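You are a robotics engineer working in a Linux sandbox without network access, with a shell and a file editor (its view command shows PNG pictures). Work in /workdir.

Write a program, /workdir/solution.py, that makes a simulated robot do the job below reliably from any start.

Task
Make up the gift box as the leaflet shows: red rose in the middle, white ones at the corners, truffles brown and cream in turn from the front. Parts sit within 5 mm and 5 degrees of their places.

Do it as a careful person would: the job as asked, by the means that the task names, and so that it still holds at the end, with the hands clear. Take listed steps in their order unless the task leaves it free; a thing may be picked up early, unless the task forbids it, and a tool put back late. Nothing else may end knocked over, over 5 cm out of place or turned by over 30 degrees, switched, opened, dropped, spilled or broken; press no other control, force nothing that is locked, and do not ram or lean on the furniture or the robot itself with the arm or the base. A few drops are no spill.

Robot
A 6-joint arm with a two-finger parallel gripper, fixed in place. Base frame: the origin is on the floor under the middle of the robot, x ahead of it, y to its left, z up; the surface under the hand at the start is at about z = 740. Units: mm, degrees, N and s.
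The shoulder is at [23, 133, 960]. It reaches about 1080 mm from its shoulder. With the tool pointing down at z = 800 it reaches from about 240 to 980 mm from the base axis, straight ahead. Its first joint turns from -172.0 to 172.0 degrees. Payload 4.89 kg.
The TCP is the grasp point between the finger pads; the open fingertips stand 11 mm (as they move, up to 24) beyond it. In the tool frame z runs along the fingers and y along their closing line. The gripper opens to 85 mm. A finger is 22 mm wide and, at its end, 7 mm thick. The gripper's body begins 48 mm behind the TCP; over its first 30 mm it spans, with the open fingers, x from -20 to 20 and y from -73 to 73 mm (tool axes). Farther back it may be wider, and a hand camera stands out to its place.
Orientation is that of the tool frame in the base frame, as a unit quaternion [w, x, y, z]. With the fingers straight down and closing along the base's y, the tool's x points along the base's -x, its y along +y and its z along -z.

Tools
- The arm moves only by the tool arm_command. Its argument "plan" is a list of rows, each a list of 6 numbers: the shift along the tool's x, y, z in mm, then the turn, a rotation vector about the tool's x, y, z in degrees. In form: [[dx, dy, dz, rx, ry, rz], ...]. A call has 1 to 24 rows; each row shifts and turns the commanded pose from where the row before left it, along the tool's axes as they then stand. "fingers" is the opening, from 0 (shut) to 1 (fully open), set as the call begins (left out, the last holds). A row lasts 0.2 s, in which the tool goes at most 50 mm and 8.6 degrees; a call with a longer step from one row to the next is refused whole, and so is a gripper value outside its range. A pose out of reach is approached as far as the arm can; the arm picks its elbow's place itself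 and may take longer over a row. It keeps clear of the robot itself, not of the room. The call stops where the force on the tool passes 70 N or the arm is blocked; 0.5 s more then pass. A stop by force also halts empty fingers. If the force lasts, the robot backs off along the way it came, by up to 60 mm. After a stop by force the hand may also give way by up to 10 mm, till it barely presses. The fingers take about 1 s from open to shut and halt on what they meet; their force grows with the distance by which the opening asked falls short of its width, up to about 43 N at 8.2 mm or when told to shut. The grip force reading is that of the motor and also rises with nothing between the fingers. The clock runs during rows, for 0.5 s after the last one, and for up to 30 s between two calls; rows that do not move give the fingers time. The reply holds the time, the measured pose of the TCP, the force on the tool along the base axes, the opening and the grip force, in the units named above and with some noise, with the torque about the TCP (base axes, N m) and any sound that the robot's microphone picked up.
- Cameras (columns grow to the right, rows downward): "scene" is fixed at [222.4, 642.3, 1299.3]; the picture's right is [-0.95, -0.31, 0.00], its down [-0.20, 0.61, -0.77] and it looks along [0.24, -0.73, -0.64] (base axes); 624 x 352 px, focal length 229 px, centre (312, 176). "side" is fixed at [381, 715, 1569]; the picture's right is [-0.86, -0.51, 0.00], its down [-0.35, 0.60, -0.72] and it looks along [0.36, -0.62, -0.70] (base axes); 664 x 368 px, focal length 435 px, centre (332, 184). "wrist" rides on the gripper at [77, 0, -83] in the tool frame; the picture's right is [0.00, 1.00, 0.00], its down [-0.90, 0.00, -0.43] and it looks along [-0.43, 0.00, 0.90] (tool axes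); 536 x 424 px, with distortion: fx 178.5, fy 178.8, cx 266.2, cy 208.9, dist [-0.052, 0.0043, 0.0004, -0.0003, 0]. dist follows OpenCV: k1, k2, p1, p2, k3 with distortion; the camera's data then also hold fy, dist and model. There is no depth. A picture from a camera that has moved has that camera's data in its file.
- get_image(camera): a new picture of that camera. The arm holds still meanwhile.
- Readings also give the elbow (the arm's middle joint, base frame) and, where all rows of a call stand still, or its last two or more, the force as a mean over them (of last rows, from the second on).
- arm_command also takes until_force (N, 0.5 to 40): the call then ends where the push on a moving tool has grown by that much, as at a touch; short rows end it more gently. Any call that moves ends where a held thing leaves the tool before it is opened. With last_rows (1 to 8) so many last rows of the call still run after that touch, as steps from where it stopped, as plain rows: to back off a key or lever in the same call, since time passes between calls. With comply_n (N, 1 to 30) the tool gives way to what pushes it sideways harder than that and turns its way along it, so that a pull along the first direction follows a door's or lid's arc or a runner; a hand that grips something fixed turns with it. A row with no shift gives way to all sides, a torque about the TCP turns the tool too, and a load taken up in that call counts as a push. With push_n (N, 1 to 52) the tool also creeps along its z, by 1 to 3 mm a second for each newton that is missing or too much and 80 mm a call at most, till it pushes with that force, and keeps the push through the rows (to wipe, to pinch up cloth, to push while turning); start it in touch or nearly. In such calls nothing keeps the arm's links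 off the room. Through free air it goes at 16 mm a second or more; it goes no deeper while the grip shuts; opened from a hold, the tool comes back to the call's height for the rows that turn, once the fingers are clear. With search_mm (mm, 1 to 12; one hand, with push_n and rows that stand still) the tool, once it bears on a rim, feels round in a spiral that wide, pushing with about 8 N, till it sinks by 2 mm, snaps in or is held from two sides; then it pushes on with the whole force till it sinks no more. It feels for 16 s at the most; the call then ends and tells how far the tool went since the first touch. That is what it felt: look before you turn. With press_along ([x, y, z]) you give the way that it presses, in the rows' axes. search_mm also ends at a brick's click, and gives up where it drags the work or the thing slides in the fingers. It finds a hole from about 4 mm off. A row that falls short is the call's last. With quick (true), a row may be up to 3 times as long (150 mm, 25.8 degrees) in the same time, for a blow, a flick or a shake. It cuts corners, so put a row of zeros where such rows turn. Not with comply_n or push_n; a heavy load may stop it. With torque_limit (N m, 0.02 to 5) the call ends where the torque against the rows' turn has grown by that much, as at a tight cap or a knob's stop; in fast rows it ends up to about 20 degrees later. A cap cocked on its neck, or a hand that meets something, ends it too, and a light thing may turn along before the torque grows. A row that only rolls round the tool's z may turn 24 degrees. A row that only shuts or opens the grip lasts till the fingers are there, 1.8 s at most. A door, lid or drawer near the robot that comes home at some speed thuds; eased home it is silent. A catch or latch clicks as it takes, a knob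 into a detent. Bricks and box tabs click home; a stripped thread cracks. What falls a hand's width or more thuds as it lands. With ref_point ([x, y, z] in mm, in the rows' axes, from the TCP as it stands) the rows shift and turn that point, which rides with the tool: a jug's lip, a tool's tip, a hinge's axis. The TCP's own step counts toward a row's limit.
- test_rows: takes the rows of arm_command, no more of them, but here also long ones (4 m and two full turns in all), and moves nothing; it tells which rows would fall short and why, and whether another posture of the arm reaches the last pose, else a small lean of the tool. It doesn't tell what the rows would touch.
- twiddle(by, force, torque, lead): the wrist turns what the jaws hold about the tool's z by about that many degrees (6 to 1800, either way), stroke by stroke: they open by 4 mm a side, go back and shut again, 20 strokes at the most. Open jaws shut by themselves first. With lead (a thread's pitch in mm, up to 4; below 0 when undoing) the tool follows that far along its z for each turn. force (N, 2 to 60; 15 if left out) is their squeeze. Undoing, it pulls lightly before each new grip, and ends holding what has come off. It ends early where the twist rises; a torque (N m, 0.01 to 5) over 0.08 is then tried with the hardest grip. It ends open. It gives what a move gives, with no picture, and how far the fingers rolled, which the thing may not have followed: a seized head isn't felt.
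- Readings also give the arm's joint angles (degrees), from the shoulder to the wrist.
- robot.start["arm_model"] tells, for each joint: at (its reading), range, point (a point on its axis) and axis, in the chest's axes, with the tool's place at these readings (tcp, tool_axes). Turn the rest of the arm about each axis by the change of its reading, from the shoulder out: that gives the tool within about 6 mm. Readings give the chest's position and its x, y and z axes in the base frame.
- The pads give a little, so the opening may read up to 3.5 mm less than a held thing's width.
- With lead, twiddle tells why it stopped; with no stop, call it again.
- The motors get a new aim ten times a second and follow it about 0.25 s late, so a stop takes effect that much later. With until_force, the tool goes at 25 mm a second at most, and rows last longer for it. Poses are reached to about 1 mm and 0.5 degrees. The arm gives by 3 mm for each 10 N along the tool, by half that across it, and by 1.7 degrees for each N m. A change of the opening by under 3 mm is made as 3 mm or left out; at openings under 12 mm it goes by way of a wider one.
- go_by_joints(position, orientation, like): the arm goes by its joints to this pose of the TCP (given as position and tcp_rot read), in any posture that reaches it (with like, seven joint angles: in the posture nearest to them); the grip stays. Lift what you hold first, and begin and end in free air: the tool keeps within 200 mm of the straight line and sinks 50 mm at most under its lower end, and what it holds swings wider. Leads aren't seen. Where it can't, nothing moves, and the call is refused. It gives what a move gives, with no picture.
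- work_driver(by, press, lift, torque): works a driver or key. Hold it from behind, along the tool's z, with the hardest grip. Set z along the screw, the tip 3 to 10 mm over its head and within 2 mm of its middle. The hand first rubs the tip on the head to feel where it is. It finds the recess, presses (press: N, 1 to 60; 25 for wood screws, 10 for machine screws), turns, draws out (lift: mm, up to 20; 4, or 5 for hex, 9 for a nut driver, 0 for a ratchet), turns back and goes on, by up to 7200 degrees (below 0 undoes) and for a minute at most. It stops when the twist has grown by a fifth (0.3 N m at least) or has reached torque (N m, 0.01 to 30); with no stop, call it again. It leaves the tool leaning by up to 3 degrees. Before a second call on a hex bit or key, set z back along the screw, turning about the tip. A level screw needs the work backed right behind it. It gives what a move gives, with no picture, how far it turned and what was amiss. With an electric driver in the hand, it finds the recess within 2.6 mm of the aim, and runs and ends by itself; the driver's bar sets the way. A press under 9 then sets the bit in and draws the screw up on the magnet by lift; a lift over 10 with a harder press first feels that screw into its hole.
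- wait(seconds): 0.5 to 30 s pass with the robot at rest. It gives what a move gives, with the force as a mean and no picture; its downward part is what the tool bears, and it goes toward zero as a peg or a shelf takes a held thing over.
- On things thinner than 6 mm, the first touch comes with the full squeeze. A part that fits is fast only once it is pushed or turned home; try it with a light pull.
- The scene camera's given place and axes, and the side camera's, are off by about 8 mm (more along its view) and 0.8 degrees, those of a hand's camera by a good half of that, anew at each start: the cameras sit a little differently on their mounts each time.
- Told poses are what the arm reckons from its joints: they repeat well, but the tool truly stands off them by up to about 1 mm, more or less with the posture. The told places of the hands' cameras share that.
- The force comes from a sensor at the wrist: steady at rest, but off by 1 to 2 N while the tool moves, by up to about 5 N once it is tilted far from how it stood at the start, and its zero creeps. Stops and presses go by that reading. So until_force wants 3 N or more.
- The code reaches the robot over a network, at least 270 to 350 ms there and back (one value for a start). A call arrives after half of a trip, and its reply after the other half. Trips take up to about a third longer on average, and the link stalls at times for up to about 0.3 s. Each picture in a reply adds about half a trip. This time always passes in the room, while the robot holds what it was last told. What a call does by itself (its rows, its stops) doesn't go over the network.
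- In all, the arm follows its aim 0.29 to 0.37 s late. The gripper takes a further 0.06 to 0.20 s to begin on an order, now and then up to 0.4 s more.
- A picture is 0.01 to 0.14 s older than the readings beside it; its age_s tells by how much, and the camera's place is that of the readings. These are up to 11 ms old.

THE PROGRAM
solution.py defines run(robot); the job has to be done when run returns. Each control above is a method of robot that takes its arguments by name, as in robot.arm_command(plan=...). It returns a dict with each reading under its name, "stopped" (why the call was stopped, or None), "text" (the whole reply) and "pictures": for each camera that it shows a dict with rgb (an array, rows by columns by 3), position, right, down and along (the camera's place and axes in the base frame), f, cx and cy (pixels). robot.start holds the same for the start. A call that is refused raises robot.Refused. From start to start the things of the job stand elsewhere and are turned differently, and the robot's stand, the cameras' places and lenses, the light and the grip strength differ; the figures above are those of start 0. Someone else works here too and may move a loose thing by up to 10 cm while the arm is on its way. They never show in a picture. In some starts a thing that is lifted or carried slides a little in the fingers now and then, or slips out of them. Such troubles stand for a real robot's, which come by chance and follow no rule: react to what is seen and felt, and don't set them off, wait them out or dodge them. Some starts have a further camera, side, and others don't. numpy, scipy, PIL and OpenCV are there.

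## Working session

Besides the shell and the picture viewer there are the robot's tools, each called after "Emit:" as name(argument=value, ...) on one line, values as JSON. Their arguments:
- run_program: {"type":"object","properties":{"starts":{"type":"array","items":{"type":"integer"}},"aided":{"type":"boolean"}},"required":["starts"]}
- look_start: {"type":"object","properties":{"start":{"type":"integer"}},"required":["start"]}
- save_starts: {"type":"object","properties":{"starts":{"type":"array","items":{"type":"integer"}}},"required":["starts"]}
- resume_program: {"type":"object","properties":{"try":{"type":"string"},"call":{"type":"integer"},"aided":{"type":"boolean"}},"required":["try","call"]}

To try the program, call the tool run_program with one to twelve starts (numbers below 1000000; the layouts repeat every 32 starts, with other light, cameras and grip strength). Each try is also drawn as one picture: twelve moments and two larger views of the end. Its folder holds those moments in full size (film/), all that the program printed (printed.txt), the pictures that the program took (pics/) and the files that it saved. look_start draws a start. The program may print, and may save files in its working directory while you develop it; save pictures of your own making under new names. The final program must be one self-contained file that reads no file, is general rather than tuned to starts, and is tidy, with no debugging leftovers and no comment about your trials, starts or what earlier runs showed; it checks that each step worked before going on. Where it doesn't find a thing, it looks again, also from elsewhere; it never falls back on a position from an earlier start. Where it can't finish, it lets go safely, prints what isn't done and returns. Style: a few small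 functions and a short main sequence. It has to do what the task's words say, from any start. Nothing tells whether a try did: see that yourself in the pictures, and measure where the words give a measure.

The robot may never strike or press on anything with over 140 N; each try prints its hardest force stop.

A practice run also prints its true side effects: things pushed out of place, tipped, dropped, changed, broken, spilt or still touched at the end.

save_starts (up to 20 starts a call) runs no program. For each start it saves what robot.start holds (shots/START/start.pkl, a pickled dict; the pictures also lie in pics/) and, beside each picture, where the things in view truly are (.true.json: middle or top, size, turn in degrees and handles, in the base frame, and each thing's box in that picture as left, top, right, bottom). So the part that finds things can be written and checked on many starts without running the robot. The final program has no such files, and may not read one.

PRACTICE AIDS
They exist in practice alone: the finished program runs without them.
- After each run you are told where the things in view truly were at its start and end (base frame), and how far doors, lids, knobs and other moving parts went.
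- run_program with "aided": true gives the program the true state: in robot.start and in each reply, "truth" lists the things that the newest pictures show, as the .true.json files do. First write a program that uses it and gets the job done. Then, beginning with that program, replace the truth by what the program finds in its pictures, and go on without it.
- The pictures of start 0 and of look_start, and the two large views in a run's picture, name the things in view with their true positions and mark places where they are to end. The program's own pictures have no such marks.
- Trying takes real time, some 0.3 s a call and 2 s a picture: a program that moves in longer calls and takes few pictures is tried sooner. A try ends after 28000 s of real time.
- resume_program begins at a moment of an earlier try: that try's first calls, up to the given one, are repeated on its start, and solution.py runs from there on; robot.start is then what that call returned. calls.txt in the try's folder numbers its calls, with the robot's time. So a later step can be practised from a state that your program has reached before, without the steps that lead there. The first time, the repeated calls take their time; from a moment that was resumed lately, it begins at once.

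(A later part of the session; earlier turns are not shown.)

```bash
cd /workdir && cat src/p5_parts.py src/p6_bench.py
```

```text
# ---------------------------------------------------------------- the parts and the leaflet's steps
# The box's x runs to the right and its y to the back, as seen from its label.

WELLS = (-65.6, -26.8, 12.1, 50.9)      # along the insert, from the front
SLOT = 80.4                             # the card's place along the insert
ROWS = (-56, 0, 56)                     # the roses' grid
FLOOR = 8                               # the box's

BOX = Shape(rectangle(268, 194, 60, wall=60) + rectangle(252, 178, 60, way=-1)[::2], 60, (0, 0, 1), 'white')
PLATE = Shape(rectangle(230, 60, 4), 4, (0, 0, 1), 'white')
BOARD = Shape(rectangle(6, 175, 50), 50, (0, 1, 0), 'wood', inset=3, grain=2)
TRAY = Shape(rectangle(168, 174, 36, wall=36, corner=9), 36, (-1, 0, .8), 'black', twins=(flat(yaw=90),))
RIM = Shape(rectangle(168, 174, 36, corner=9, sides=(-X, Y, -Y)), 36, (-.33, -.33, -.33), 'black')
HOLES = [probe for x in ROWS for probe in circle(9, 43, -1, (x, 0), 8)]
FOAM = Shape(rectangle(159, 54, 44, wall=44) + HOLES, 44, (-.8, 1, -.2), 'green')
CUPS = [probe for y in WELLS for probe in circle(29, 38, -1, (0, y))]
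GOLD = Shape(edge([28.5, -8, 38], X, 152, 38) + edge([-28.5, -8, 38], -X, 152, 38)
             + edge([0, -87, 38], -Y, 50, 38) + edge([0, 87, 50], Y, 50, 50)
             + edge([0, SLOT - 1.6, 50], Y, 50) + edge([0, SLOT + 1.6, 50], -Y, 50) + CUPS,
             38, (0, 1, -1), 'gold', period=360, inset=2.5, twins=(flat(y=WELLS[0] + WELLS[3], yaw=180),))
PAPER = Strip(rectangle(2, 55, 60), 60, None, 'pale', period=360, grain=.7)


@dataclass(eq=False)
class Part:
    name: str
    shape: Shape
    foot: float             # its height over the table while it waits
    grips: list             # (x, y, yaw) of the hand on it
    depth: float            # of the fingertips below its top
    width: float            # between the fingers
    opening: float          # to take it
    closing: float          # the opening to ask for, which sets the squeeze
    release: float          # how far the fingers open to let go
    sink: float             # how far the hand takes it down into the box or the part that takes it
    short: float            # how far short of that it may be felt to stop
    drop: float = 0         # how far it then slides by itself, where there's no room for the fingers
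    lift: float = 85        # its height over the table while it's carried
    boxed: Shape = None     # how it looks in the box, if different
    beside: tuple = ()      # a shape next to which it waits, and the places there
    block: Block = None     # its bulk, to find and lift it after a fall

    def __post_init__(self):
        self.boxed = self.boxed or self.shape

    def grasp(self, grip):
        """The hand's pose on the part."""
        return hand([*grip[:2], self.shape.top - self.depth + fingertip(self.width)], grip[2])


def truffle(name, channel, colour, x):
    ring = Shape(circle(14.6, 30) + circle(9.6, 30, -1), 30, channel, colour, 1, spots=circle(4, 30), grain=1)
    return Part(name, ring, 3.5, [(0, 0, 90)], 16.5, 25.6, 38, 21, 6, sink=13, short=4, drop=3.5, lift=120,
                beside=(PLATE, flat(x), flat(-x)))


def rose(colour, yaw):
    head = Head(circle(50, 92, wall=25), 92, None, colour, spots=circle(10, 92) + circle(22, 92), grain=1.5)
    return Part(colour + ' rose', head, 5, [(0, 0, yaw)], 28, 34, 52, 29.5, 8, sink=45, short=9, lift=130)


DIVIDER = Part('divider', BOARD, 6, [(0, 0, 90)], 25, 6, 20, 0, 8, sink=52, short=20,
               boxed=replace(BOARD, channel=(1, 0, -1)), block=Block((175, 6, 50), 90))
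LINER = Part('liner', TRAY, 0, [(82.6, 0, 90)], 17, 2.8, 20, 0, 11, sink=20, short=4, drop=32,
             boxed=RIM, block=Block((168, 174, 36), hollow=True))
BAR = Part('foam bar', FOAM, 0, [(0, 0, 0)], 17, 47.6, 62, 44, 10, sink=25, short=4, drop=23,
           boxed=replace(FOAM, edges=rectangle(159, 54, 44, sides=(X, -X)) + HOLES), block=Block((159, 54, 44), 0, HOLES))
INSERT = Part('insert', GOLD, 0, [(0, -7.35, 180), (0, -7.35, 0)], 14, 16.4, 30, 0, 11, sink=52, short=20,
              block=Block((174, 57, 38), 90, CUPS))
CARD = Part('card', PAPER, 6.5, [(0, 0, 90), (0, 0, -90)], 20, 1.6, 20, 0, 12, sink=12, short=6, lift=120,
            boxed=Shape(edge([.8, 0, 60], X, 50), 60, (0, 0, 1), 'pale', inset=3),
            beside=(BOARD, flat(-33), flat(33, yaw=180)))
BROWN = truffle('brown truffle', (1, 0, -.8), 'brown', 29)
CREAM = truffle('cream truffle', (0, -.5, -.5), 'pale', 87)
RED, WHITE, PINK = rose('red', 4), rose('white', 8), rose('pink', 0)


@dataclass(eq=False)
class Step:
    part: Part
    place: np.ndarray       # on its base
    base: 'Step' = None     # the step whose part takes it; the box if None
    way: tuple = ()         # poses on its base through which it goes in, if not straight down


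def tuck(row):
    """A bar's way into the loose liner: the left end dips in and draws the liner up to it, then the right follows."""
    marks = (4, .95, 62, 8), (4, .95, 40, 8), (-4.2, .95, 40, 8), (-4.2, .95, 27, 0), (1.5, 1, 27, 0)
    return [nudge([x, share * row, z, 0, -tilt, 0]) for x, share, z, tilt in marks]


def leaflet():
    liner, insert = Step(LINER, flat(-38.3, 0, FLOOR)), Step(INSERT, flat(95, 0, FLOOR))
    bars = {row: Step(BAR, flat(0, row, 4), liner, tuck(row)) for row in sorted(ROWS, key=abs, reverse=True)}
    truffles = [Step(part, flat(0, y, 22), insert) for part, y in zip((BROWN, CREAM, BROWN, CREAM), WELLS)]
    card = Step(CARD, flat(0, SLOT, 38, 90), insert)
    roses = [Step(part, flat(x, 0, -1, 45), bars[row]) for off_middle, part in ((0, RED), (2, WHITE), (1, PINK))
             for row in ROWS[::-1] for x in ROWS if np.count_nonzero([x, row]) == off_middle]
    return [Step(DIVIDER, flat(56, 0, FLOOR)), liner, *bars.values(), insert, *truffles, card, *roses]


# ---------------------------------------------------------------- finding things

@dataclass(eq=False)
class Sighting:
    shape: Shape
    pose: np.ndarray
    support: float


class Bench:
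    """What the camera has found: the box, the parts in it and the loose ones around it."""

    def __init__(self, arm):
        self.arm, self.box, self.built, self.loose = arm, None, {}, []

    def find_box(self):
        ahead = heading(at(self.arm.pose if self.box is None else self.box))
        for turn in (0, -30, 30, -60, 60, 15, -15, 45, -45):
            spot = flat(*740 * unit(ahead + turn)[:2], TABLE)
            view = self.arm.look_at(at(spot), 430, ahead + turn)
            for pose, support in BOX.search(view, spot, 300, slack=FREE)[:1]:
                if support > (.45 if self.built else .65):
                    facing = heading(at(pose)) - 90
                    self.box = flat(*at(pose)[:2], TABLE, facing + wrap(yaw_of(pose) - facing, 180))
                    return
        raise Trouble('the box is not in sight')

    def calibrate(self):
        """Finds how the camera sits on the hand, from views all round the box."""
        for _ in range(3):
            self.find_box()
            views = []
            for height, yaw, lean, x in ((240, 90, 0, 0), (240, -90, 0, 0), (150, -45, -15, 0), (170, 0, 0, 50),
                                         (170, 0, 0, -50), (150, 45, 15, 0)):
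                middle = carry(self.box, [x, 0, BOX.top])
                views.append(self.arm.look_at(middle, height, yaw_of(self.box) + 90 + yaw, lean=lean))
                found = BOX.search(views[-1], self.box, 25, 5, FREE)[:1] or [(self.box, 0)]
                self.arm.mount, self.box = calibrate(views, BOX, [self.box] * (len(views) - 1) + [found[0][0]])
                if min(BOX.fit(view, self.box, KNOWN)[1] for view in views) < .6:
                    break
            else:
                self.home = self.box
                return
        raise Trouble('the views of the box disagree')

    def on_table(self, pose):
        """Whether a place is neither in the box nor on the leaflet behind it."""
        x, y, _ = abs(carry(inv(self.box), at(pose)))
        across, back, _ = carry(inv(self.home), at(pose))
        return (x > 134 or y > 97) and back < 135 + 1.2 * max(abs(across) - 150, 0)

    def survey(self, parts, radius=800, turn=0):
        """Looks over the whole table for these parts."""
        wanted = {part.shape: part.foot for part in parts if part.shape.grain > 1} | {PLATE: 0}
        self.loose = [s for s in self.loose if s.shape not in wanted]
        for offset in (27, 8, -11, -30):
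            azimuth = heading(at(self.home)) + offset + turn
            spot = radius * unit(azimuth) + UP * TABLE
            view = self.arm.look_at(spot, 390, azimuth - 90, off=0)
            for shape, foot in wanted.items():
                for pose, support in shape.search(view, frame(spot + UP * foot), 380, count=6):
                    if support > .6 and self.on_table(pose):
                        self.note(Sighting(shape, pose, support - apart(at(pose), spot) / 3000))

    def note(self, new):
        same = [s for s in self.loose if s.shape is new.shape and apart(at(s.pose), at(new.pose)) < 35]
        self.loose = [s for s in self.loose if s not in same] + [max([new, *same], key=lambda s: s.support)]

    def sightings(self, shape):
        """The likeliest first, and among sure ones the nearest."""
        return sorted((s for s in self.loose if s.shape is shape),
                      key=lambda s: (-min(s.support, .75), norm(at(s.pose))))

    def look_closely(self, shape, pose, radius=130):
        """The pose of a thing that should be near this one, from straight above it; or None."""
        height = max(TABLE + 250 - pose[2, 3] - shape.top, 150)
        for rise in (0, 110):
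            for _ in range(3):
                view = self.arm.look_at(carry(pose, UP * shape.top), height + rise)
                found = [p for p, support in shape.search(view, pose, radius) if support > .65 and self.on_table(p)]
                if not found:
                    break
                nearest = min(found, key=lambda p: apart(at(p), at(pose)) // 20)
                shift, pose, rise = apart(at(nearest), at(pose)), nearest, 0
                if shift < 12:
                    return pose
        return None

    def confirm(self, sighting):
        pose = self.look_closely(sighting.shape, sighting.pose)
        if pose is None:
            self.loose.remove(sighting)
        else:
            sighting.pose, sighting.support = pose, 1
        return pose is not None

    def locate(self, part, parts):
        """A fresh sighting of a part. Looks over the table again, from elsewhere, where it's missing."""
        for again in ((740, 9), (860, -9), None):
            for sighting in self.sightings(part.shape):
                if self.confirm(sighting):
                    return sighting
            if again:
                self.survey(parts, *again)
        raise Trouble(f'no {part.name} is in sight')

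    def note_beside(self, sighting, parts):
        for part in {part for part in parts if part.beside[:1] == (sighting.shape,)}:
            self.loose = [s for s in self.loose if s.shape is not part.shape]
            for spot in part.beside[1:]:
                pose = sighting.pose @ spot
                pose[2, 3] = TABLE + part.foot
                self.loose.append(Sighting(part.shape, pose, 1))

    def obstacles(self, but):
        """Points on the tops of all other things, and on the leaflet."""
        leaflet = [[x, 150 + .5 * z, z] for x in range(-260, 261, 20) for z in range(0, 261, 20)]
        loose = [carry(s.pose, s.shape.points) for s in self.loose if s is not but and s.support > .7]
        return np.vstack([carry(self.home, leaflet), carry(self.box, BOX.points), *loose])

    def see_box(self, view):
        """Updates the box's pose from a view. Tells whether it was there."""
        for step, pose in self.built.items():
            if isinstance(step.part.shape, Head):
                view.cover(step.part.shape.corners(self.box @ pose))
        found = [BOX.fit(view, self.box, least=.2)]
        if found[0][1] < .75:
            found += BOX.search(view, self.box, 130, 45)
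        pose, support = max(found, key=lambda f: f[1])
        if support > .6:
            self.box = pose
        return support > .6

    def see_built(self, view, step, slack=KNOWN):
        for other, pose in self.built.items():
            if other.base is step:
                view.cover(other.part.shape.corners(self.box @ pose))
        pose, support = step.part.boxed.fit(view, self.box @ self.built[step], slack, least=.2)
        if support > .5:
            self.built[step] = inv(self.box) @ pose
        return support > .5

    def views_around(self, spot):
        """Four pictures of a spot on the table, from all sides."""
        views = []
        for turn, side in ((45, 1), (45, -1), (-45, -1), (-45, 1)):
            yaw = heading(spot) + turn
            views.append(self.arm.look_at(np.r_[spot[:2], TABLE] + 130 * side * unit(yaw + 90), 300, yaw, off=7))
        return views

    def place(self, step):
        """Where a step's part belongs, in the base frame."""
        return self.box @ self.built.get(step.base, np.eye(4)) @ step.place
```

```bash
cd /workdir && cat src/p7_job.py; cat dev/debug.py
```

```text
# ---------------------------------------------------------------- the job

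class Job:
    def __init__(self, robot):
        self.arm = Arm(robot)
        self.bench = Bench(self.arm)
        self.todo = leaflet()
        self.origin = None      # the hand's pose as it took the held part

    @property
    def parts(self):
        return [step.part for step in self.todo]

    def plan_grip(self, part, sighting):
        """The hand's best pose on a part: clear of other things, upright and with room for the wrist to turn."""
        obstacles, plans = self.bench.obstacles(but=sighting), []
        for turn in (0, 180) if part.shape.period < 360 else (0,):
            pose = sighting.pose @ flat(yaw=turn)
            for rank, grip in enumerate(part.grips):
                upright = pose @ part.grasp(grip)
                goal = shifted(leaned(shifted(upright, UP * 45)), -UP * 45)
                lean = norm(coordinates(goal)[4:])
                if reachable(goal) and lean <= (15 if isinstance(part.shape, Head) else 2):
                    room = min(clearance(goal, part.opening, obstacles), 12)
                    cost = rank + lean - room + abs(twist(goal)) / 60 + 50 * (abs(twist(goal)) > 165)
                    plans.append((cost, len(plans), goal, pose))
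        return min(plans)[2:] if plans else (None, None)

    def pull(self, part, pose):
        """Draws a part that lies out of reach nearer, with the fingertips of the leaning hand."""
        arm, top = self.arm, carry(pose, UP * part.shape.top)
        away = hard_way(hand(top + UP * 65, 0))
        outline = carry(pose, part.shape.points) - top
        far_edge = (outline @ unit(away))[abs(outline @ unit(away + 90)) < 8].max()

        def tips(reach, lean, height):
            axes = hand(top, heading(top) + 150, -lean * unit(away + 90))[:3, :3]
            return frame(top + reach * unit(away) + UP * height - fingertip(0) * axes[:, 2], axes)

        for reach in [far_edge + 14] * int(far_edge < 45) + [20, 10, 0, -10, -20]:
            for lean in range(30, 56, 4):
                if reachable(tips(reach, lean, 26)) and reachable(tips(reach, lean, -12)):
                    arm.grip(0)
                    arm.travel(tips(reach - 40, lean, 80))
                    arm.go(tips(reach, lean, 26))
                    height = arm.lower(tips(reach, lean, -12), step=2, force=3) - 13.5
                    arm.go(tips(reach, lean, height), tips(reach - 70, lean, height), step=10)
                    return arm.go(tips(reach - 100, lean, 80))
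        raise Trouble(f'the {part.name} lies out of reach')

    def take(self, part):
        arm, bench = self.arm, self.bench
        for _ in range(7):
            sighting = bench.locate(part, self.parts)
            goal, pose = self.plan_grip(part, sighting)
            if goal is not None:
                break
            self.pull(part, sighting.pose)
        else:
            raise Trouble(f'the {part.name} does not come nearer')
        bench.note_beside(sighting, self.parts)
        on_part = inv(pose) @ goal
        arm.grip(part.opening)
        arm.travel(shifted(goal, UP * 45))
        pose, support = part.shape.fit(arm.look(), pose)
        if support < .55:
            raise Trouble(f'the {part.name} is no longer there')
        if arm.enter(pose @ on_part, part.depth) > 2.5:
            raise Trouble(f'the fingers met something at the {part.name}')
        arm.grip(part.closing)
        if arm.gap < .8 or arm.squeeze < 1.5 or abs(arm.gap - part.width) > 2 + part.width / 6:
            arm.grip(part.opening)
            raise Trouble(f'the grip missed the {part.name}')
        bench.loose.remove(sighting)
        arm.load, self.origin = inv(on_part), pose @ on_part
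        arm.rise(45, step=15)

    def see_stem(self):
        """Updates a rose's pose in the hand from where its stem ends, seen against the bright stand."""
        arm, views = self.arm, []
        for height in (70, 125):
            arm.travel(leaned(shifted(self.origin, UP * height)))
            views.append(arm.look())
        tip = stem_end(views, flat(z=arm.load[2, 3]))
        if tip is None:
            raise Trouble("the rose's stem is not in sight")
        arm.load = frame(tip, Rotation.align_vectors(-tip, arm.load[:3, 2])[0].as_matrix() @ arm.load[:3, :3])

    def hover(self, step):
        """Brings the held part over its place and looks at that. Tells whether it's still under the part."""
        arm, bench, part = self.arm, self.bench, step.part
        place = bench.place(step)
        for lift in (part.lift, part.lift + 110):
            goal = shifted(place, UP * (TABLE + lift - place[2, 3])) @ inv(arm.load)
            arm.travel(leaned(goal), cruise=goal[2, 3])
            view = arm.look()
            view.cover(part.shape.corners(view.tool @ arm.load))
            if bench.see_box(view):
                if step.base and step.base.part is not LINER:
                    bench.see_built(view, step.base)
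                return apart(at(place), at(bench.place(step))) < 15
        raise Trouble('the box is not where it was')

    def put(self, step):
        arm, part = self.arm, step.part
        for shift in ((0, 0), (.8, .8), (-.8, -.8), (.8, -.8), (-.8, .8)):
            if isinstance(part.shape, Head):
                self.see_stem()
            if not (self.hover(step) or self.hover(step)):
                raise Trouble('the box keeps moving')
            place = self.bench.place(step)
            goal = place @ flat(*shift, part.drop or -2) @ inv(arm.load)
            if step.way:
                way = [place @ inv(step.place) @ pose @ inv(arm.load) for pose in step.way]
                arm.go(way[0], step=10)
                arm.settle(way[0])
                if not arm.move(*way[1:], goal, step=2.5, until_force=8):
                    arm.rise(45, step=10)
                    break
                return arm.release(part.release)
            arm.go(shifted(goal, UP * min(arm.pose[2, 3] - goal[2, 3], part.sink + 70)), step=20)
            if arm.enter(goal, part.sink + 2) < part.short:
                return arm.release(part.release)
            arm.rise(20, step=10)
        raise Trouble(f'the {part.name} does not go in')

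    def put_back(self, part):
        arm, pose = self.arm, self.origin @ self.arm.load
        arm.travel(shifted(self.origin, UP * 60))
        arm.enter(self.origin, 45)
        arm.release(part.release)
        self.bench.loose.append(Sighting(part.shape, pose, 1))

    def inspect(self, step):
        """Checks from above that a part sits in its place."""
        bench, part = self.bench, step.part
        for height, turn in ((200, 0), (250, 90)):
            vantage = carry(bench.place(step), [-110 * (part is CARD), 0, part.shape.top])
            yaw = yaw_of(bench.place(step)) if part is CARD else None
            view = self.arm.look_at(vantage, height, yaw, off=5 - 10 * (part is CARD))
            bench.see_box(view)
            pose, support = part.boxed.fit(view, bench.place(step), LOOSE, (6, 4, 2.5, 1.5), least=.2)
            error = inv(bench.place(step)) @ pose
            if support > .55 and norm(at(error)[:2]) < 5 and abs(error[2, 3]) < 6 and norm(rotvec(error[:3, :3])) < 5:
                bench.built[step] = inv(bench.box) @ bench.place(step)
                return part is LINER or bench.see_built(view, step, LYING)
        raise Astray(f'the {part.name} does not sit in its place', at(bench.place(step)))

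    def install(self, step):
        arm, part, spot = self.arm, step.part, None
        for _ in range(4):
            try:
                if spot is not None:
                    arm.grip(0)
                    self.bench.views_around(spot)
                    self.bench.loose.append(Sighting(part.shape, flat(*spot[:2], TABLE + part.foot), 1))
                    spot = None
                if arm.load is not None and not part.foot:
                    self.put_back(part)
                if arm.load is None:
                    self.take(part)
                self.put(step)
                return self.inspect(step)
            except Trouble as trouble:
                print(trouble)
                spot = getattr(trouble, 'spot', spot)
                if 'sit in' in str(trouble): arm.grip(0); self.bench.views_around(spot); break
        raise Trouble(f'gave up on the {part.name}')


def run(robot):
    job = Job(robot)
    try:
        job.bench.calibrate()
        job.bench.survey(job.parts)
        for plate in job.bench.sightings(PLATE)[:1]:
            job.bench.note_beside(plate, job.parts)
        while job.todo:
            job.install(job.todo[0])
            job.todo.pop(0)
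        print('The gift box is made up.')
    except Trouble as trouble:
        print(f'Stopped, because {trouble}. Not done:', ', '.join(part.name for part in job.parts))
    job.arm.rise(100)


# ================= development logging
import pickle, time, traceback
np.set_printoptions(precision=1, suppress=True, linewidth=200)
_LOG = open('log.txt', 'w'); _PICS = {}; _STATE = dict(call=0, truth=None, t=0)
def say(*a):
    _LOG.write('[%d %.0fs] ' % (_STATE['call'], _STATE['t']) + ' '.join(str(x) for x in a) + '\n'); _LOG.flush()
def _p(T):
    if T is None: return 'None'
    tilt = np.degrees(np.arccos(min(1, abs(T[2, 2]))))
    return '(%.1f %.1f %.1f y%.1f%s)' % (*T[:3, 3], yaw_of(T), ' t%.1f' % tilt if tilt > .3 else '')
class _Robot:
    def __init__(s, r): s.r = r; s.start = r.start; s.Refused = r.Refused
    def arm_command(s, **k):
        _STATE['call'] += 1; r = s.r.arm_command(**k); _STATE['t'] = r['time']
        if r['stopped'] or 'sound' in r['text'] or 'thud' in r['text']: say('   STOP', (r['stopped'] or '')[:60], r['text'][r['text'].find('sound'):][:60] if 'sound' in r['text'] else '', r['position'], r['wrist_force'], r['moment'], r['finger_gap'])
        if 'fingers' in k: say('   grip %.1f -> %.1f f%.1f F%s' % (k['fingers'] * 85, r['finger_gap'], r['grasp_force'], r['wrist_force']))
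        return r
    def get_image(s, **k):
        _STATE['call'] += 1; r = s.r.get_image(**k); _STATE['truth'] = r.get('truth'); return r
_print = print
def print(*a):
    say('PRINT', *a); _STATE['n'] = _STATE.get('n', 0) + 1
    if _STATE['n'] < 9 or 'made up' in str(a[0]): _print('[%d]' % _STATE['call'], str(a[0])[:60], end='; ')
_look = Arm.look
def _lk(s):
    v = _look(s); j = _STATE['job']
    _PICS[_STATE['call']] = dict(tool=s.pose, gap=s.gap, mount=s.mount, truth=_STATE['truth'], box=j.bench.box, held=s.load,
                                 built=[(k.part.name, p) for k, p in j.bench.built.items()])
    return v
Arm.look = _lk
def _fmt(x):
    if isinstance(x, np.ndarray) and x.shape == (4, 4): return _p(x)
    if isinstance(x, (tuple, list)): return '[' + ' '.join(_fmt(y) for y in x[:3]) + ']'
    if isinstance(x, Shape): return x.colour
    if isinstance(x, Part): return x.name
    if isinstance(x, Step): return x.part.name
    if isinstance(x, Sighting): return x.shape.colour + _p(x.pose) + '%.2f' % x.support
    if isinstance(x, (float, np.floating)): return '%.2f' % x
    if isinstance(x, View): return 'v'
    return str(x)
def _wrap(cls, name, extra=None, pre=False):
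    if not hasattr(cls, name): return
    f = getattr(cls, name)
    def g(s, *a, **k):
        if pre: say(name.upper(), *map(_fmt, a))
        r = f(s, *a, **k)
        if not pre or extra: say(' ', name, *map(_fmt, a), '->', _fmt(r), extra(s, *a) if extra else '')
        return r
    setattr(cls, name, g)
def _wrapfit(cls):
    f = cls.fit; depth = [0]
    def g(s, view, pose, *a, **k):
        r = f(s, view, pose, *a, **k)
        if not _STATE.get('searching') and not (s is BOX and a and a[0] is KNOWN): say('    fit', s.colour, 'by', _p(inv(pose) @ r[0]), '%.2f' % r[1])
        return r
    cls.fit = g
    h = cls.search
    def k(s, *a, **kw):
        _STATE['searching'] = 1; r = h(s, *a, **kw); _STATE['searching'] = 0
        if a[2] < 290: say('    search', s.colour, _fmt(r))
        return r
    cls.search = k
_wrapfit(Shape); _wrapfit(Head); _wrapfit(Strip)
_wrap(Bench, 'find_box', lambda s: _p(s.box)); _wrap(Bench, 'calibrate', lambda s: _p(s.box) + str(at(s.arm.mount)) + str(rotvec(s.arm.mount[:3, :3])))
_wrap(Bench, 'survey', lambda s, *a: ' '.join(_fmt(x) for x in s.loose))
_wrap(Bench, 'see_built', lambda s, v, st, *a: _p(s.built.get(st)))
_wrap(Job, 'plan_grip'); _wrap(Job, 'see_stem', lambda s, *a: str(at(s.arm.load)))
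_wrap(Arm, 'enter'); 
for _n in ('install', 'pull', 'put', 'inspect', 'put_back', 'centre', 'retrieve', 'rescue'): _wrap(Job, _n, pre=True)
_ins = Job.install
_SHAPES = [BOX, PLATE] + [p.shape for p in (DIVIDER, LINER, BAR, INSERT, CARD, BROWN, CREAM, RED, WHITE, PINK)]
_SAVED = {}; _RESUME = None
def _dump(s):
    b = s.bench
    _SAVED[_STATE['call']] = pickle.dumps(dict(n=len(s.todo), mount=s.arm.mount, offsets=s.arm.offsets, box=b.box, home=b.home, built={s._all.index(k): p for k, p in b.built.items()},
        loose=[(_SHAPES.index(x.shape), x.pose, x.support) for x in b.loose], extra={k: getattr(b, k) for k in ('vacant', 'tints') if hasattr(b, k)}))
    pickle.dump(_SAVED, open('states.pkl', 'wb'))
def _restore(s):
    r = pickle.loads(_RESUME); b = s.bench; s.arm.mount, s.arm.offsets, b.box, b.home = r['mount'], r['offsets'], r['box'], r['home']
    s.arm.read(s.arm.robot.start); b.built = {s._all[i]: p for i, p in r['built'].items()}; b.loose = [Sighting(_SHAPES[i], p, q) for i, p, q in r['loose']]
    for k, v in r['extra'].items(): setattr(b, k, v)
    s.todo[:] = s._all[len(s._all) - r['n']:]
    b.calibrate = lambda: None; sv = b.survey; nb = b.note_beside
    def once(*a): b.survey = sv
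    def once2(*a): b.note_beside = nb
    b.survey = once
    if b.sightings(PLATE): b.note_beside = once2
def _inst(s, step):
    _dump(s)
    if len(s._all) - len(s.todo) >= _LAST: raise Trouble('dev stop')
    try: _ins(s, step)
    except Trouble as t:
        if step.part.lift < 100: raise
        print('SKIP', t)
        if s.arm.load is not None: raise
Job.install = _inst
_init = Job.__init__
def _in(s, r):
    _STATE['job'] = s; _init(s, r); s._all = list(s.todo)
    if _RESUME: _restore(s)
_LAST = 99
Job.__init__ = _in
_run = run
def run(robot):
    t = time.time()
    try: _run(_Robot(robot))
    except Exception: say(traceback.format_exc()); _print(traceback.format_exc()[-300:])
    pickle.dump(_PICS, open('pics.pkl', 'wb')); say('END real %.0f s' % (time.time() - t))
def _truth(name, p):
    return min([t for t in _STATE['truth'] if name in t['name']], key=lambda t: norm(np.array(t['centre']) - p))
```

```bash
cd /workdir && cat src/p2_vision.py src/p3_fallen.py
```

```text
# ---------------------------------------------------------------- vision

# Ranges of mean log brightness, log(red / green) and log(green / blue).
COLOURS = {
    'white': ((4.75, -.11, -.10), (9, .11, .19)),
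    'pale': ((4.5, -.11, -.10), (9, .16, .32)),
    'black': ((0, -.22, -.18), (4.65, .10, .16)),
    'green': ((3.2, -.80, .10), (5.0, -.25, .60)),
    'gold': ((3.8, -.02, .56), (9, .32, 1.5)),
    'wood': ((4.5, .00, .17), (9, .27, .62)),
    'brown': ((2.8, .10, .00), (4.85, .80, .55)),
    'pink': ((4.2, .20, -.60), (9, .95, .02)),
    'red': ((3.0, .95, -.80), (9, 3.0, .50)),
}

# How far a fit may readily shift and turn a thing, along and about its own axes.
LYING = np.array([4, 4, 0, 0, 0, 4.])
FREE = np.array([4, 4, 6, 0, 0, 4.])
LOOSE = np.array([4, 4, 6, 6, 6, 4.])
KNOWN = np.array([.7, .7, 0, 0, 0, .4])


def tones(rgb):
    log = np.log(np.maximum(rgb, 0) + 4)
    return np.stack([log.mean(-1), log[..., 0] - log[..., 1], log[..., 1] - log[..., 2]], -1)


def coloured(rgb, name):
    low, high = COLOURS[name]
    tone = tones(rgb)
    return ((tone > low) & (tone < high)).all(-1)


def blur(image, sigma):
    return cv2.GaussianBlur(np.float32(image), (0, 0), sigma)


def fingertip(gap):
    """How far the fingertips stand beyond the TCP."""
    return np.interp(gap, [0, 25, 40, 55, 70, 85], [24.3, 24.1, 22.8, 20.2, 16.6, 11.1])


def solve(errors, weights, guess, scale):
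    """Least squares that discounts errors over scale and keeps unknowns that nothing fixes near zero."""
    error, eye = errors(guess), np.eye(len(guess))
    slope = np.array([errors(guess + 1e-3 * axis) - error for axis in eye]).T / 1e-3
    step = np.zeros(len(guess))
    for _ in range(8):
        weighted = slope.T * weights / (1 + ((error + slope @ step) / scale) ** 2)
        step = -np.linalg.solve(weighted @ slope + eye, weighted @ error + guess)
    return guess + step


class View:
    """One picture of the wrist camera, with the hand's pose and opening."""

    def __init__(self, picture, tool, gap, mount):
        self.rgb = blur(picture['rgb'], .6)
        self.covered = np.zeros(self.rgb.shape[:2], np.uint8)
        axes = rot(rotvec(np.array([picture[k] for k in ('right', 'down', 'along')]).T))
        self.told = frame(picture['position'], axes)
        self.pose, self.tool, self.gap = self.told @ mount, tool, gap
        self.focal = np.array([picture['f'], picture['fy']])
        self.middle = np.array([picture['cx'], picture['cy']])
        self.dist = picture['dist']

    def project(self, points):
        local = carry(inv(self.pose), points)
        xy = np.clip(local[..., :2] / np.maximum(local[..., 2:], 1), -3, 3)
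        k1, k2, p1, p2, k3 = self.dist
        r2 = (xy ** 2).sum(-1, keepdims=True)
        scale = 1 + r2 * (k1 + r2 * (k2 + r2 * k3)) + 2 * (p1 * xy[..., 1:] + p2 * xy[..., :1])
        return (xy * scale + r2 * [p2, p1]) * self.focal + self.middle

    def pixels(self, uv):
        rows = uv.reshape(len(uv), -1, 2).astype(np.float32)
        rgb = cv2.remap(self.rgb, rows, None, cv2.INTER_CUBIC, borderMode=cv2.BORDER_REPLICATE)
        return rgb.reshape(*uv.shape[:-1], 3)

    def cover(self, points):
        """Marks what lies behind a body with these corners as unseen."""
        hull = cv2.convexHull(self.project(points).astype(np.int32))
        cv2.polylines(cv2.fillConvexPoly(self.covered, hull, 1), [hull], True, 1, 5)

    def sees(self, points):
        """Which points lie in the picture, neither covered nor behind the gripper."""
        uv = self.project(points)
        within = np.clip(uv, 3, np.array(self.covered.shape[::-1]) - 4)
        clear = (uv == within).all(-1) & (self.covered[within[..., 1].astype(int), within[..., 0].astype(int)] == 0)
        eye = at(inv(self.tool) @ self.pose)
        ray = carry(inv(self.tool), points) - eye
        share = (12 - eye[0]) / np.minimum(ray[..., 0], -1e-3)
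        y, z = eye[1] + share * ray[..., 1], eye[2] + share * ray[..., 2]
        between = (abs(y) * 1.3 < self.gap / 2 - 1) & (z > -25)
        return clear & ((z > fingertip(self.gap) + 3) | between | (share > 1))

    def top_view(self, plane, radius, grain):
        """The picture laid onto a square of a plane: colours, which are seen, and their places in the plane."""
        steps = np.arange(-round(radius / grain), round(radius / grain) + 1) * grain
        places = np.dstack(np.meshgrid(steps, steps, 0))
        points = carry(plane, places)
        return self.pixels(self.project(points)), self.sees(points), places


class Trace:
    """The picture's edges next to those of a shape. A wall that faces the camera ends at its foot."""

    def __init__(self, view, shape, pose, window):
        facing = ((at(inv(pose) @ view.pose) - shape.points) * shape.normals).sum(1) > 0
        self.view, self.points = view, shape.points - np.outer(shape.walls * facing, UP)
        self.seen = view.sees(carry(pose, self.points))
        uv = view.project(carry(pose, self.points))
        along = view.project(carry(pose, self.points + .5 * np.cross(UP, shape.normals))) - uv
        along /= norm(along, axis=1, keepdims=True) + 1e-9
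        outward = view.project(carry(pose, self.points + .5 * shape.normals)) - uv
        self.across = along[:, ::-1] * [1, -1]
        self.across *= np.sign((outward * self.across).sum(1, keepdims=True))
        steps = np.arange(-window - 1, window + 1.01, .25)
        line = uv[:, None] + steps[:, None] * self.across[:, None]
        profile = sum(view.pixels(line + k * along[:, None]) for k in (-.8, 0, .8)) @ shape.channel / 3
        fall, steps = profile[:, :-6] - profile[:, 6:], steps[3:-3]
        best = (fall * (1 - .3 * (steps / window) ** 2))[:, 1:-1].argmax(1) + 1
        a, b, c = (fall[np.arange(len(fall)), best + k] for k in (-1, 0, 1))
        offset = steps[best] + .25 * np.clip((c - a) / np.maximum(4 * b - 2 * a - 2 * c, 1e-6), -2, 2)
        self.uv = uv + offset[:, None] * self.across
        self.strength = np.clip(b / 5 - .4, 0, 1) * self.seen

    def misfit(self, pose):
        return ((self.view.project(carry(pose, self.points)) - self.uv) * self.across).sum(1)


@dataclass(eq=False)
class Shape:
    """A thing's edges, with its origin under its middle. `channel` is higher on it than beside it."""
    edges: list
    top: float
    channel: tuple
    colour: str
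    period: int = 180       # the turn after which it looks the same
    inset: float = 4        # how far inside the edges its colour is checked, unless `spots` are given
    spots: list = None
    grain: float = 3        # mm to a cell of the search
    twins: tuple = ()       # poses that look almost the same

    def __post_init__(self):
        edges = np.array(self.edges)
        self.points, self.normals, self.walls = edges[:, :3], edges[:, 3:6], edges[:, 6]
        self.weights = edges[:, 7] / edges[:, 7].sum()
        self.patches = np.array(self.spots or self.points - self.inset * self.normals)[:, :3]
        self.radius = norm(self.points[:, :2], axis=1).max()

    def corners(self, pose):
        """Points whose hull holds the thing."""
        return carry(pose, [*self.points, *(self.points - np.outer(self.walls, UP)), np.zeros(3)])

    def tinted(self, view, pose):
        """The share of its patches in sight that have its colour."""
        patches = carry(pose, self.patches)
        right = coloured(view.pixels(view.project(patches)), self.colour)[view.sees(patches)]
        return right.sum() / max(len(right), 1)

    def fit(self, view, pose, slack=LYING, windows=(4, 2.5, 1.5), least=.45):
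        """Lays the edges on the picture. Gives the pose and its support: the share of edges that bear it out."""
        free, change = np.diag(slack)[slack > 0], np.zeros((slack > 0).sum())
        for window in windows:
            trace = Trace(view, self, pose @ nudge(change @ free), window)
            change = solve(lambda q: trace.misfit(pose @ nudge(q @ free)), trace.strength, change, window / 3)
        pose = pose @ nudge(change @ free)
        agrees = trace.strength * (abs(trace.misfit(pose)) < 1)
        by_side = self.weights @ agrees / max(self.weights @ trace.seen, least)
        by_length = agrees.sum() / max(trace.seen.sum(), .67 * least * len(agrees))
        return pose, min(by_side, by_length) * min(1, 1.5 * self.tinted(view, pose))

    def search(self, view, base, radius, spread=None, slack=LYING, count=4):
        """Fitted poses and their support, the best first, around a pose and turned from it by up to spread."""
        grain, half = self.grain, int(self.radius / self.grain) + 2
        rgb, seen, places = view.top_view(base @ flat(z=self.top), radius + half * grain, grain)
        slope = -np.dstack(np.gradient(blur(rgb @ self.channel, .7))[::-1])
        slope *= (seen / (norm(slope, axis=2) + 2))[..., None]
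        tint = np.float32(coloured(rgb, self.colour) & seen)
        weights = np.sqrt(self.weights)[:, None] / np.sqrt(self.weights).sum()

        def match(image, points, values):
            kernel = np.zeros((2 * half + 1, 2 * half + 1, values.shape[1]), np.float32)
            np.add.at(kernel, tuple((points / grain + half).round().astype(int).T[::-1]), values)
            return cv2.matchTemplate(image, kernel, cv2.TM_CCORR)

        spread = self.period / 2 if spread is None else min(spread, self.period / 2)
        steps = int(spread * self.radius / grain / 90 + .5)
        yaws = np.arange(-steps, steps + 1) * spread / max(steps, 1)
        scores = np.array([match(slope, self.points @ turn, self.normals @ turn * weights)
                           * match(tint, self.patches @ turn, np.array([[1 / len(self.patches)]]))
                           for turn in (rot(UP * yaw)[:2].T for yaw in yaws)])
        best, found = scores.max(0), []
        rows, columns = np.nonzero((best == ndimage.maximum_filter(best, 5)) & (best > .04))
        for i in np.argsort(-best[rows, columns])[:count]:
            yaw = yaws[scores[:, rows[i], columns[i]].argmax()]
            pose, support = self.fit(view, base @ flat(*places[rows[i] + half, columns[i] + half], yaw), slack)
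            found += [(pose, support)] + [self.fit(view, pose @ twin, slack) for twin in self.twins]
        return sorted(found, key=lambda f: -f[1])


class Head(Shape):
    """A rose, found as a blob of its colour. Its x runs along the head's longer side."""

    def fit(self, view, pose, *_, **__):
        return pose, self.tinted(view, pose)

    def search(self, view, base, radius, *_, **__):
        rgb, seen, places = view.top_view(base @ flat(z=self.top), radius + 36, self.grain)
        mask = ndimage.binary_closing(coloured(rgb, self.colour), iterations=2)
        mask = ndimage.binary_opening(ndimage.binary_fill_holes(mask), iterations=2) & seen
        density = blur(mask, 11 / self.grain) - blur(mask, 24 / self.grain)
        found = []
        for spot in places[(density == ndimage.maximum_filter(density, 15)) & (density > .2)]:
            for _ in range(4):
                distance = norm(places - spot, axis=2)
                head = places[mask & (distance < 30)]
                spot = head.mean(0)
            spread, axes = np.linalg.eigh(np.cov(head[:, :2].T))
            short, long = 4 * np.sqrt(spread)
            around = (mask | ~seen)[(distance > 31) & (distance < 35)].mean()
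            if 29 < short < 50 and 38 < long < 62 and norm(spot) < radius:
                found.append((base @ flat(*spot, heading(axes[:, 1])), 1 - 2 * around))
        return sorted(found, key=lambda f: -f[1])


class Strip(Shape):
    """An upright card, found from above as a thin white line. Its y runs along the line."""

    def fit(self, view, pose, *_, **__):
        return pose, len(self.search(view, pose, 14))

    def search(self, view, base, radius, *_, **__):
        rgb, seen, places = view.top_view(base @ flat(z=self.top), radius + 40, self.grain)
        whiteness = tones(rgb) @ [1, -1, -2]
        ridge = whiteness - ndimage.grey_opening(whiteness, size=round(15 / self.grain))
        peak = np.maximum(ndimage.maximum_filter(ridge, round(25 / self.grain)), .7)
        labels = ndimage.label((ridge > peak / 2) & coloured(rgb, self.colour) & seen, np.ones((3, 3)))[0]
        found = []
        for label in np.nonzero(np.bincount(labels.ravel())[1:] * self.grain ** 2 > 50)[0] + 1:
            line = places[labels == label]
            spread, axes = np.linalg.eigh(np.cov(line[:, :2].T))
            along, across = (line[:, :2] @ axes[:, ::-1]).T
            middle = axes @ [across.mean(), (along.min() + along.max()) / 2]
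            if spread[0] < 12 and 49 < np.ptp(along) < 75 and norm(middle) < radius:
                found.append((base @ flat(*middle, 0, wrap(heading(axes[:, 0]), 180)), 1 - norm(middle) / 1000))
        return sorted(found, key=lambda f: -f[1])


def edge(middle, normal, length, wall=0):
    """Probes along a straight edge: point, outward normal, height of the wall below, weight."""
    count = max(int(length / 7), 3)
    return [[*(middle + t * np.cross(UP, normal)), *normal, wall, 1 / count]
            for t in np.linspace(-length / 2, length / 2, count)]


def rectangle(width, depth, z, wall=0, way=1, corner=3, sides=(X, -X, Y, -Y)):
    """The edges of a block's top, or with way -1 of an opening."""
    size = np.array([width, depth, 0])
    return [probe for n in sides for probe in
            edge(n * size / 2 + UP * z, n * way, max(size.sum() - abs(n) @ size - 2 * corner, .5), wall)]


def circle(diameter, z, way=1, centre=(0, 0), count=12, wall=0):
    normals = [unit(360 * i / count) for i in range(count)]
    return [[*(n * diameter / 2 + [*centre, z]), *n * way, wall, .7 / count] for n in normals]


def stem_end(views, plane):
    """Where a held rose's stem, the one line that is dark in all views, ends in a plane of the hand; or None."""
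    tops = [view.top_view(view.tool @ plane, 24, .5) for view in views]
    red, places = np.max([rgb[..., 0] for rgb, _, _ in tops], axis=0), tops[0][2]
    ridge = np.minimum(1 - red / ndimage.grey_closing(np.maximum(red, 1), size=(25, 1)), .5) - .27
    xs, ys = places[0, :, 0], places[:, 0, 1]
    lines = np.array([y + slope * (xs + 20) for y in np.arange(-9, 9.1, .5) for slope in np.arange(-.3, .31, .03)])
    band = ndimage.uniform_filter1d(ridge, 9, axis=0)
    sums = np.cumsum(band[np.searchsorted(ys, lines - .25), range(len(xs))] * (xs > -18), axis=1)
    line, end = np.unravel_index(sums.argmax(), sums.shape)
    return carry(plane, [xs[end - 3], lines[line, end - 3], 0]) if sums.max() > 1 else None


def calibrate(views, shape, poses):
    """The camera's offset on its mount and a thing's pose, from views of it and its rough pose in each."""
    start, guess = flat(*at(poses[0])[:2], TABLE, yaw_of(poses[0])), np.zeros(10)

    def unpack(q):
        mount = nudge(q[:6] * [8, 8, 8, .8, .8, .8])
        for view in views:
            view.pose = view.told @ mount
        return mount, start @ flat(10 * q[6], 10 * q[7], 0, 2 * q[8]), q[9]

    def errors(q):
        _, pose, bloom = unpack(q)
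        return np.concatenate([t.misfit(pose) + bloom for t in traces])

    for scale in (8, 2, .7, .4):
        traces = [Trace(view, shape, pose, 3) for view, pose in zip(views, poses)]
        guess = solve(errors, np.concatenate([t.strength for t in traces]), guess, scale)
        mount, pose, _ = unpack(guess)
        poses = [pose] * len(views)
    return mount, pose


# ---------------------------------------------------------------- finding a part that has fallen

def region(view, colour):
    """How surely each pixel has a colour. Wood and gold are told by being yellower than the table."""
    if colour not in ('wood', 'gold'):
        return coloured(view.rgb, colour)
    tone = tones(blur(view.rgb, .7))
    table = np.median(tone[(tone[..., 1] > .1) & (tone[..., 2] > .17)], axis=0)
    yellow = (tone - table) @ [0, -1, .5] / (.04 if colour == 'wood' else .08)
    return np.clip(yellow - .3, 0, 1) * (tone[..., 2] > .55 * table[2])


def behind_box(box, eye, points):
    """Which points the box's walls hide from the eye."""
    eye, points = carry(inv(box), eye), carry(inv(box), points)
    at_rim = points + (eye - points) * (60 - points[..., 2:]) / (eye[2] - points[..., 2:])
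    inside = [(abs(p[..., :2]) < [130, 93]).all(-1) for p in (points, at_rim)]
    return (points[..., 2] < 55) & (inside[0] != inside[1])


def evolve(score, poses, rng, count, scale, spin):
    """Improves the best poses side by side by ever smaller random changes, till one is left."""
    for scale, count in zip(np.geomspace(scale, .4, 20), np.geomspace(count, 1.5, 20).astype(int)):
        tries = np.repeat(poses[np.argsort(-score(poses, scale))[:count]], 1200 // count, axis=0)
        change = rng.normal(0, scale, (len(tries), 6)) * (rng.random((len(tries), 6)) < .5)
        change[::1200 // count] = 0
        tries[:, :3, 3] += (tries[:, :3, :3] @ change[:, :3, None])[..., 0]
        tries[:, :3, :3] = tries[:, :3, :3] @ rot(change[:, 3:] * spin)
        poses = tries.reshape(count, -1, 4, 4)[range(count), score(tries, scale).reshape(count, -1).argmax(1)]
    return poses[0]


class Block:
    """A part as a plain block with holes in its top. Its origin is in its middle, its x along its length."""

    def __init__(self, size, yaw=0, holes=(), hollow=False):
        self.size, self.hollow = np.array(size, float), hollow
        self.middle = flat(z=size[2] / 2, yaw=yaw)      # on the part
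        self.corners = np.array(list(product((-.5, .5), repeat=3))) * size
        self.inner = np.array(list(product(*[np.linspace(3 - s / 2, s / 2 - 3, s // 40 + 2) for s in size])))
        probes = [[carry(inv(self.middle), p[:3]), UP, 0 * UP, 3 * rot(-yaw * UP) @ p[3:6]] for p in holes]
        for m, n in combinations([X, Y, UP, -X, -Y, -UP], 2):
            along = np.cross(m, n) * size
            for t in np.arange(7 - norm(along) / 2, norm(along) / 2 - 3, 14) / max(norm(along), 1):
                probes.append([(m + n) * size / 2 + t * along, m, n, 1.8 * (m + n)])
        self.probes = np.array(probes).transpose(1, 0, 2)   # points on edges, the two faces there, the way out

    def match(self, view, image, box, poses, scale):
        """How well the block's colour and outline fit one picture, at each pose."""
        points, m, n, out = self.probes
        axes, middles = poses[:, :3, :3], poses[:, None, :3, 3]

        def read(local):
            places = local @ axes.transpose(0, 2, 1) + middles
            values = cv2.remap(image, np.float32(view.project(places)), None, cv2.INTER_LINEAR)
            return np.where(behind_box(box, at(view.pose), places)[..., None], np.nan, values)

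        rays = (at(view.pose) - middles) @ axes - points
        outline = ((rays * m).sum(-1) > 0) != ((rays * n).sum(-1) > 0)
        on, off = read(points - out), read(points + out * max(scale / 3, 1))
        contrast = np.tanh(norm((on - off) * [4, 8, 8, 1], axis=-1)) * (.2 + on[..., 3]) * (1 - .5 * off[..., 3])
        edges = (np.nan_to_num(contrast, nan=.3) * outline).sum(1) / np.maximum(outline.sum(1), len(points) / 2)
        return edges + .7 * np.nan_to_num(read(self.inner)[..., 3], nan=.4).mean(1)

    def find(self, views, colour, box, spot):
        """Its pose near a spot, however it lies, and how well that fits the pictures."""
        images = [np.float32(np.dstack([tones(v.rgb), blur(np.where(v.covered, .3, region(v, colour)), 1)]))
                  for v in views]

        def score(poses, scale):
            lowest = (poses[:, 2, :3] @ self.corners.T).min(1)
            poses[:, 2, 3] = np.maximum(poses[:, 2, 3], TABLE - lowest)
            return np.mean([self.match(view, image, box, poses, scale) for view, image in zip(views, images)], 0)

        rng, spin = np.random.default_rng(0), 120 / np.hypot(np.roll(self.size, 1), np.roll(self.size, 2))
        poses = np.array([flat(*rng.normal(spot[:2], 35), TABLE + rng.uniform(0, 90), rng.uniform(0, 360))
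                          @ frame(axes=rot(rng.normal(0, 12, 3)) @ rot(X * rng.uniform(-100, 100) * (i % 2)))
                          for i in range(8000)])
        rough = evolve(score, poses, rng, 150, 12, spin)
        rolled = [rough @ frame(axes=rot(UP * yaw) @ rot(X * roll)) for yaw in (0, 180) for roll in range(0, 360, 10)]
        best = evolve(score, np.array(rolled), rng, 72, 5, spin)
        return best, score(best[None], 0)[0]
```

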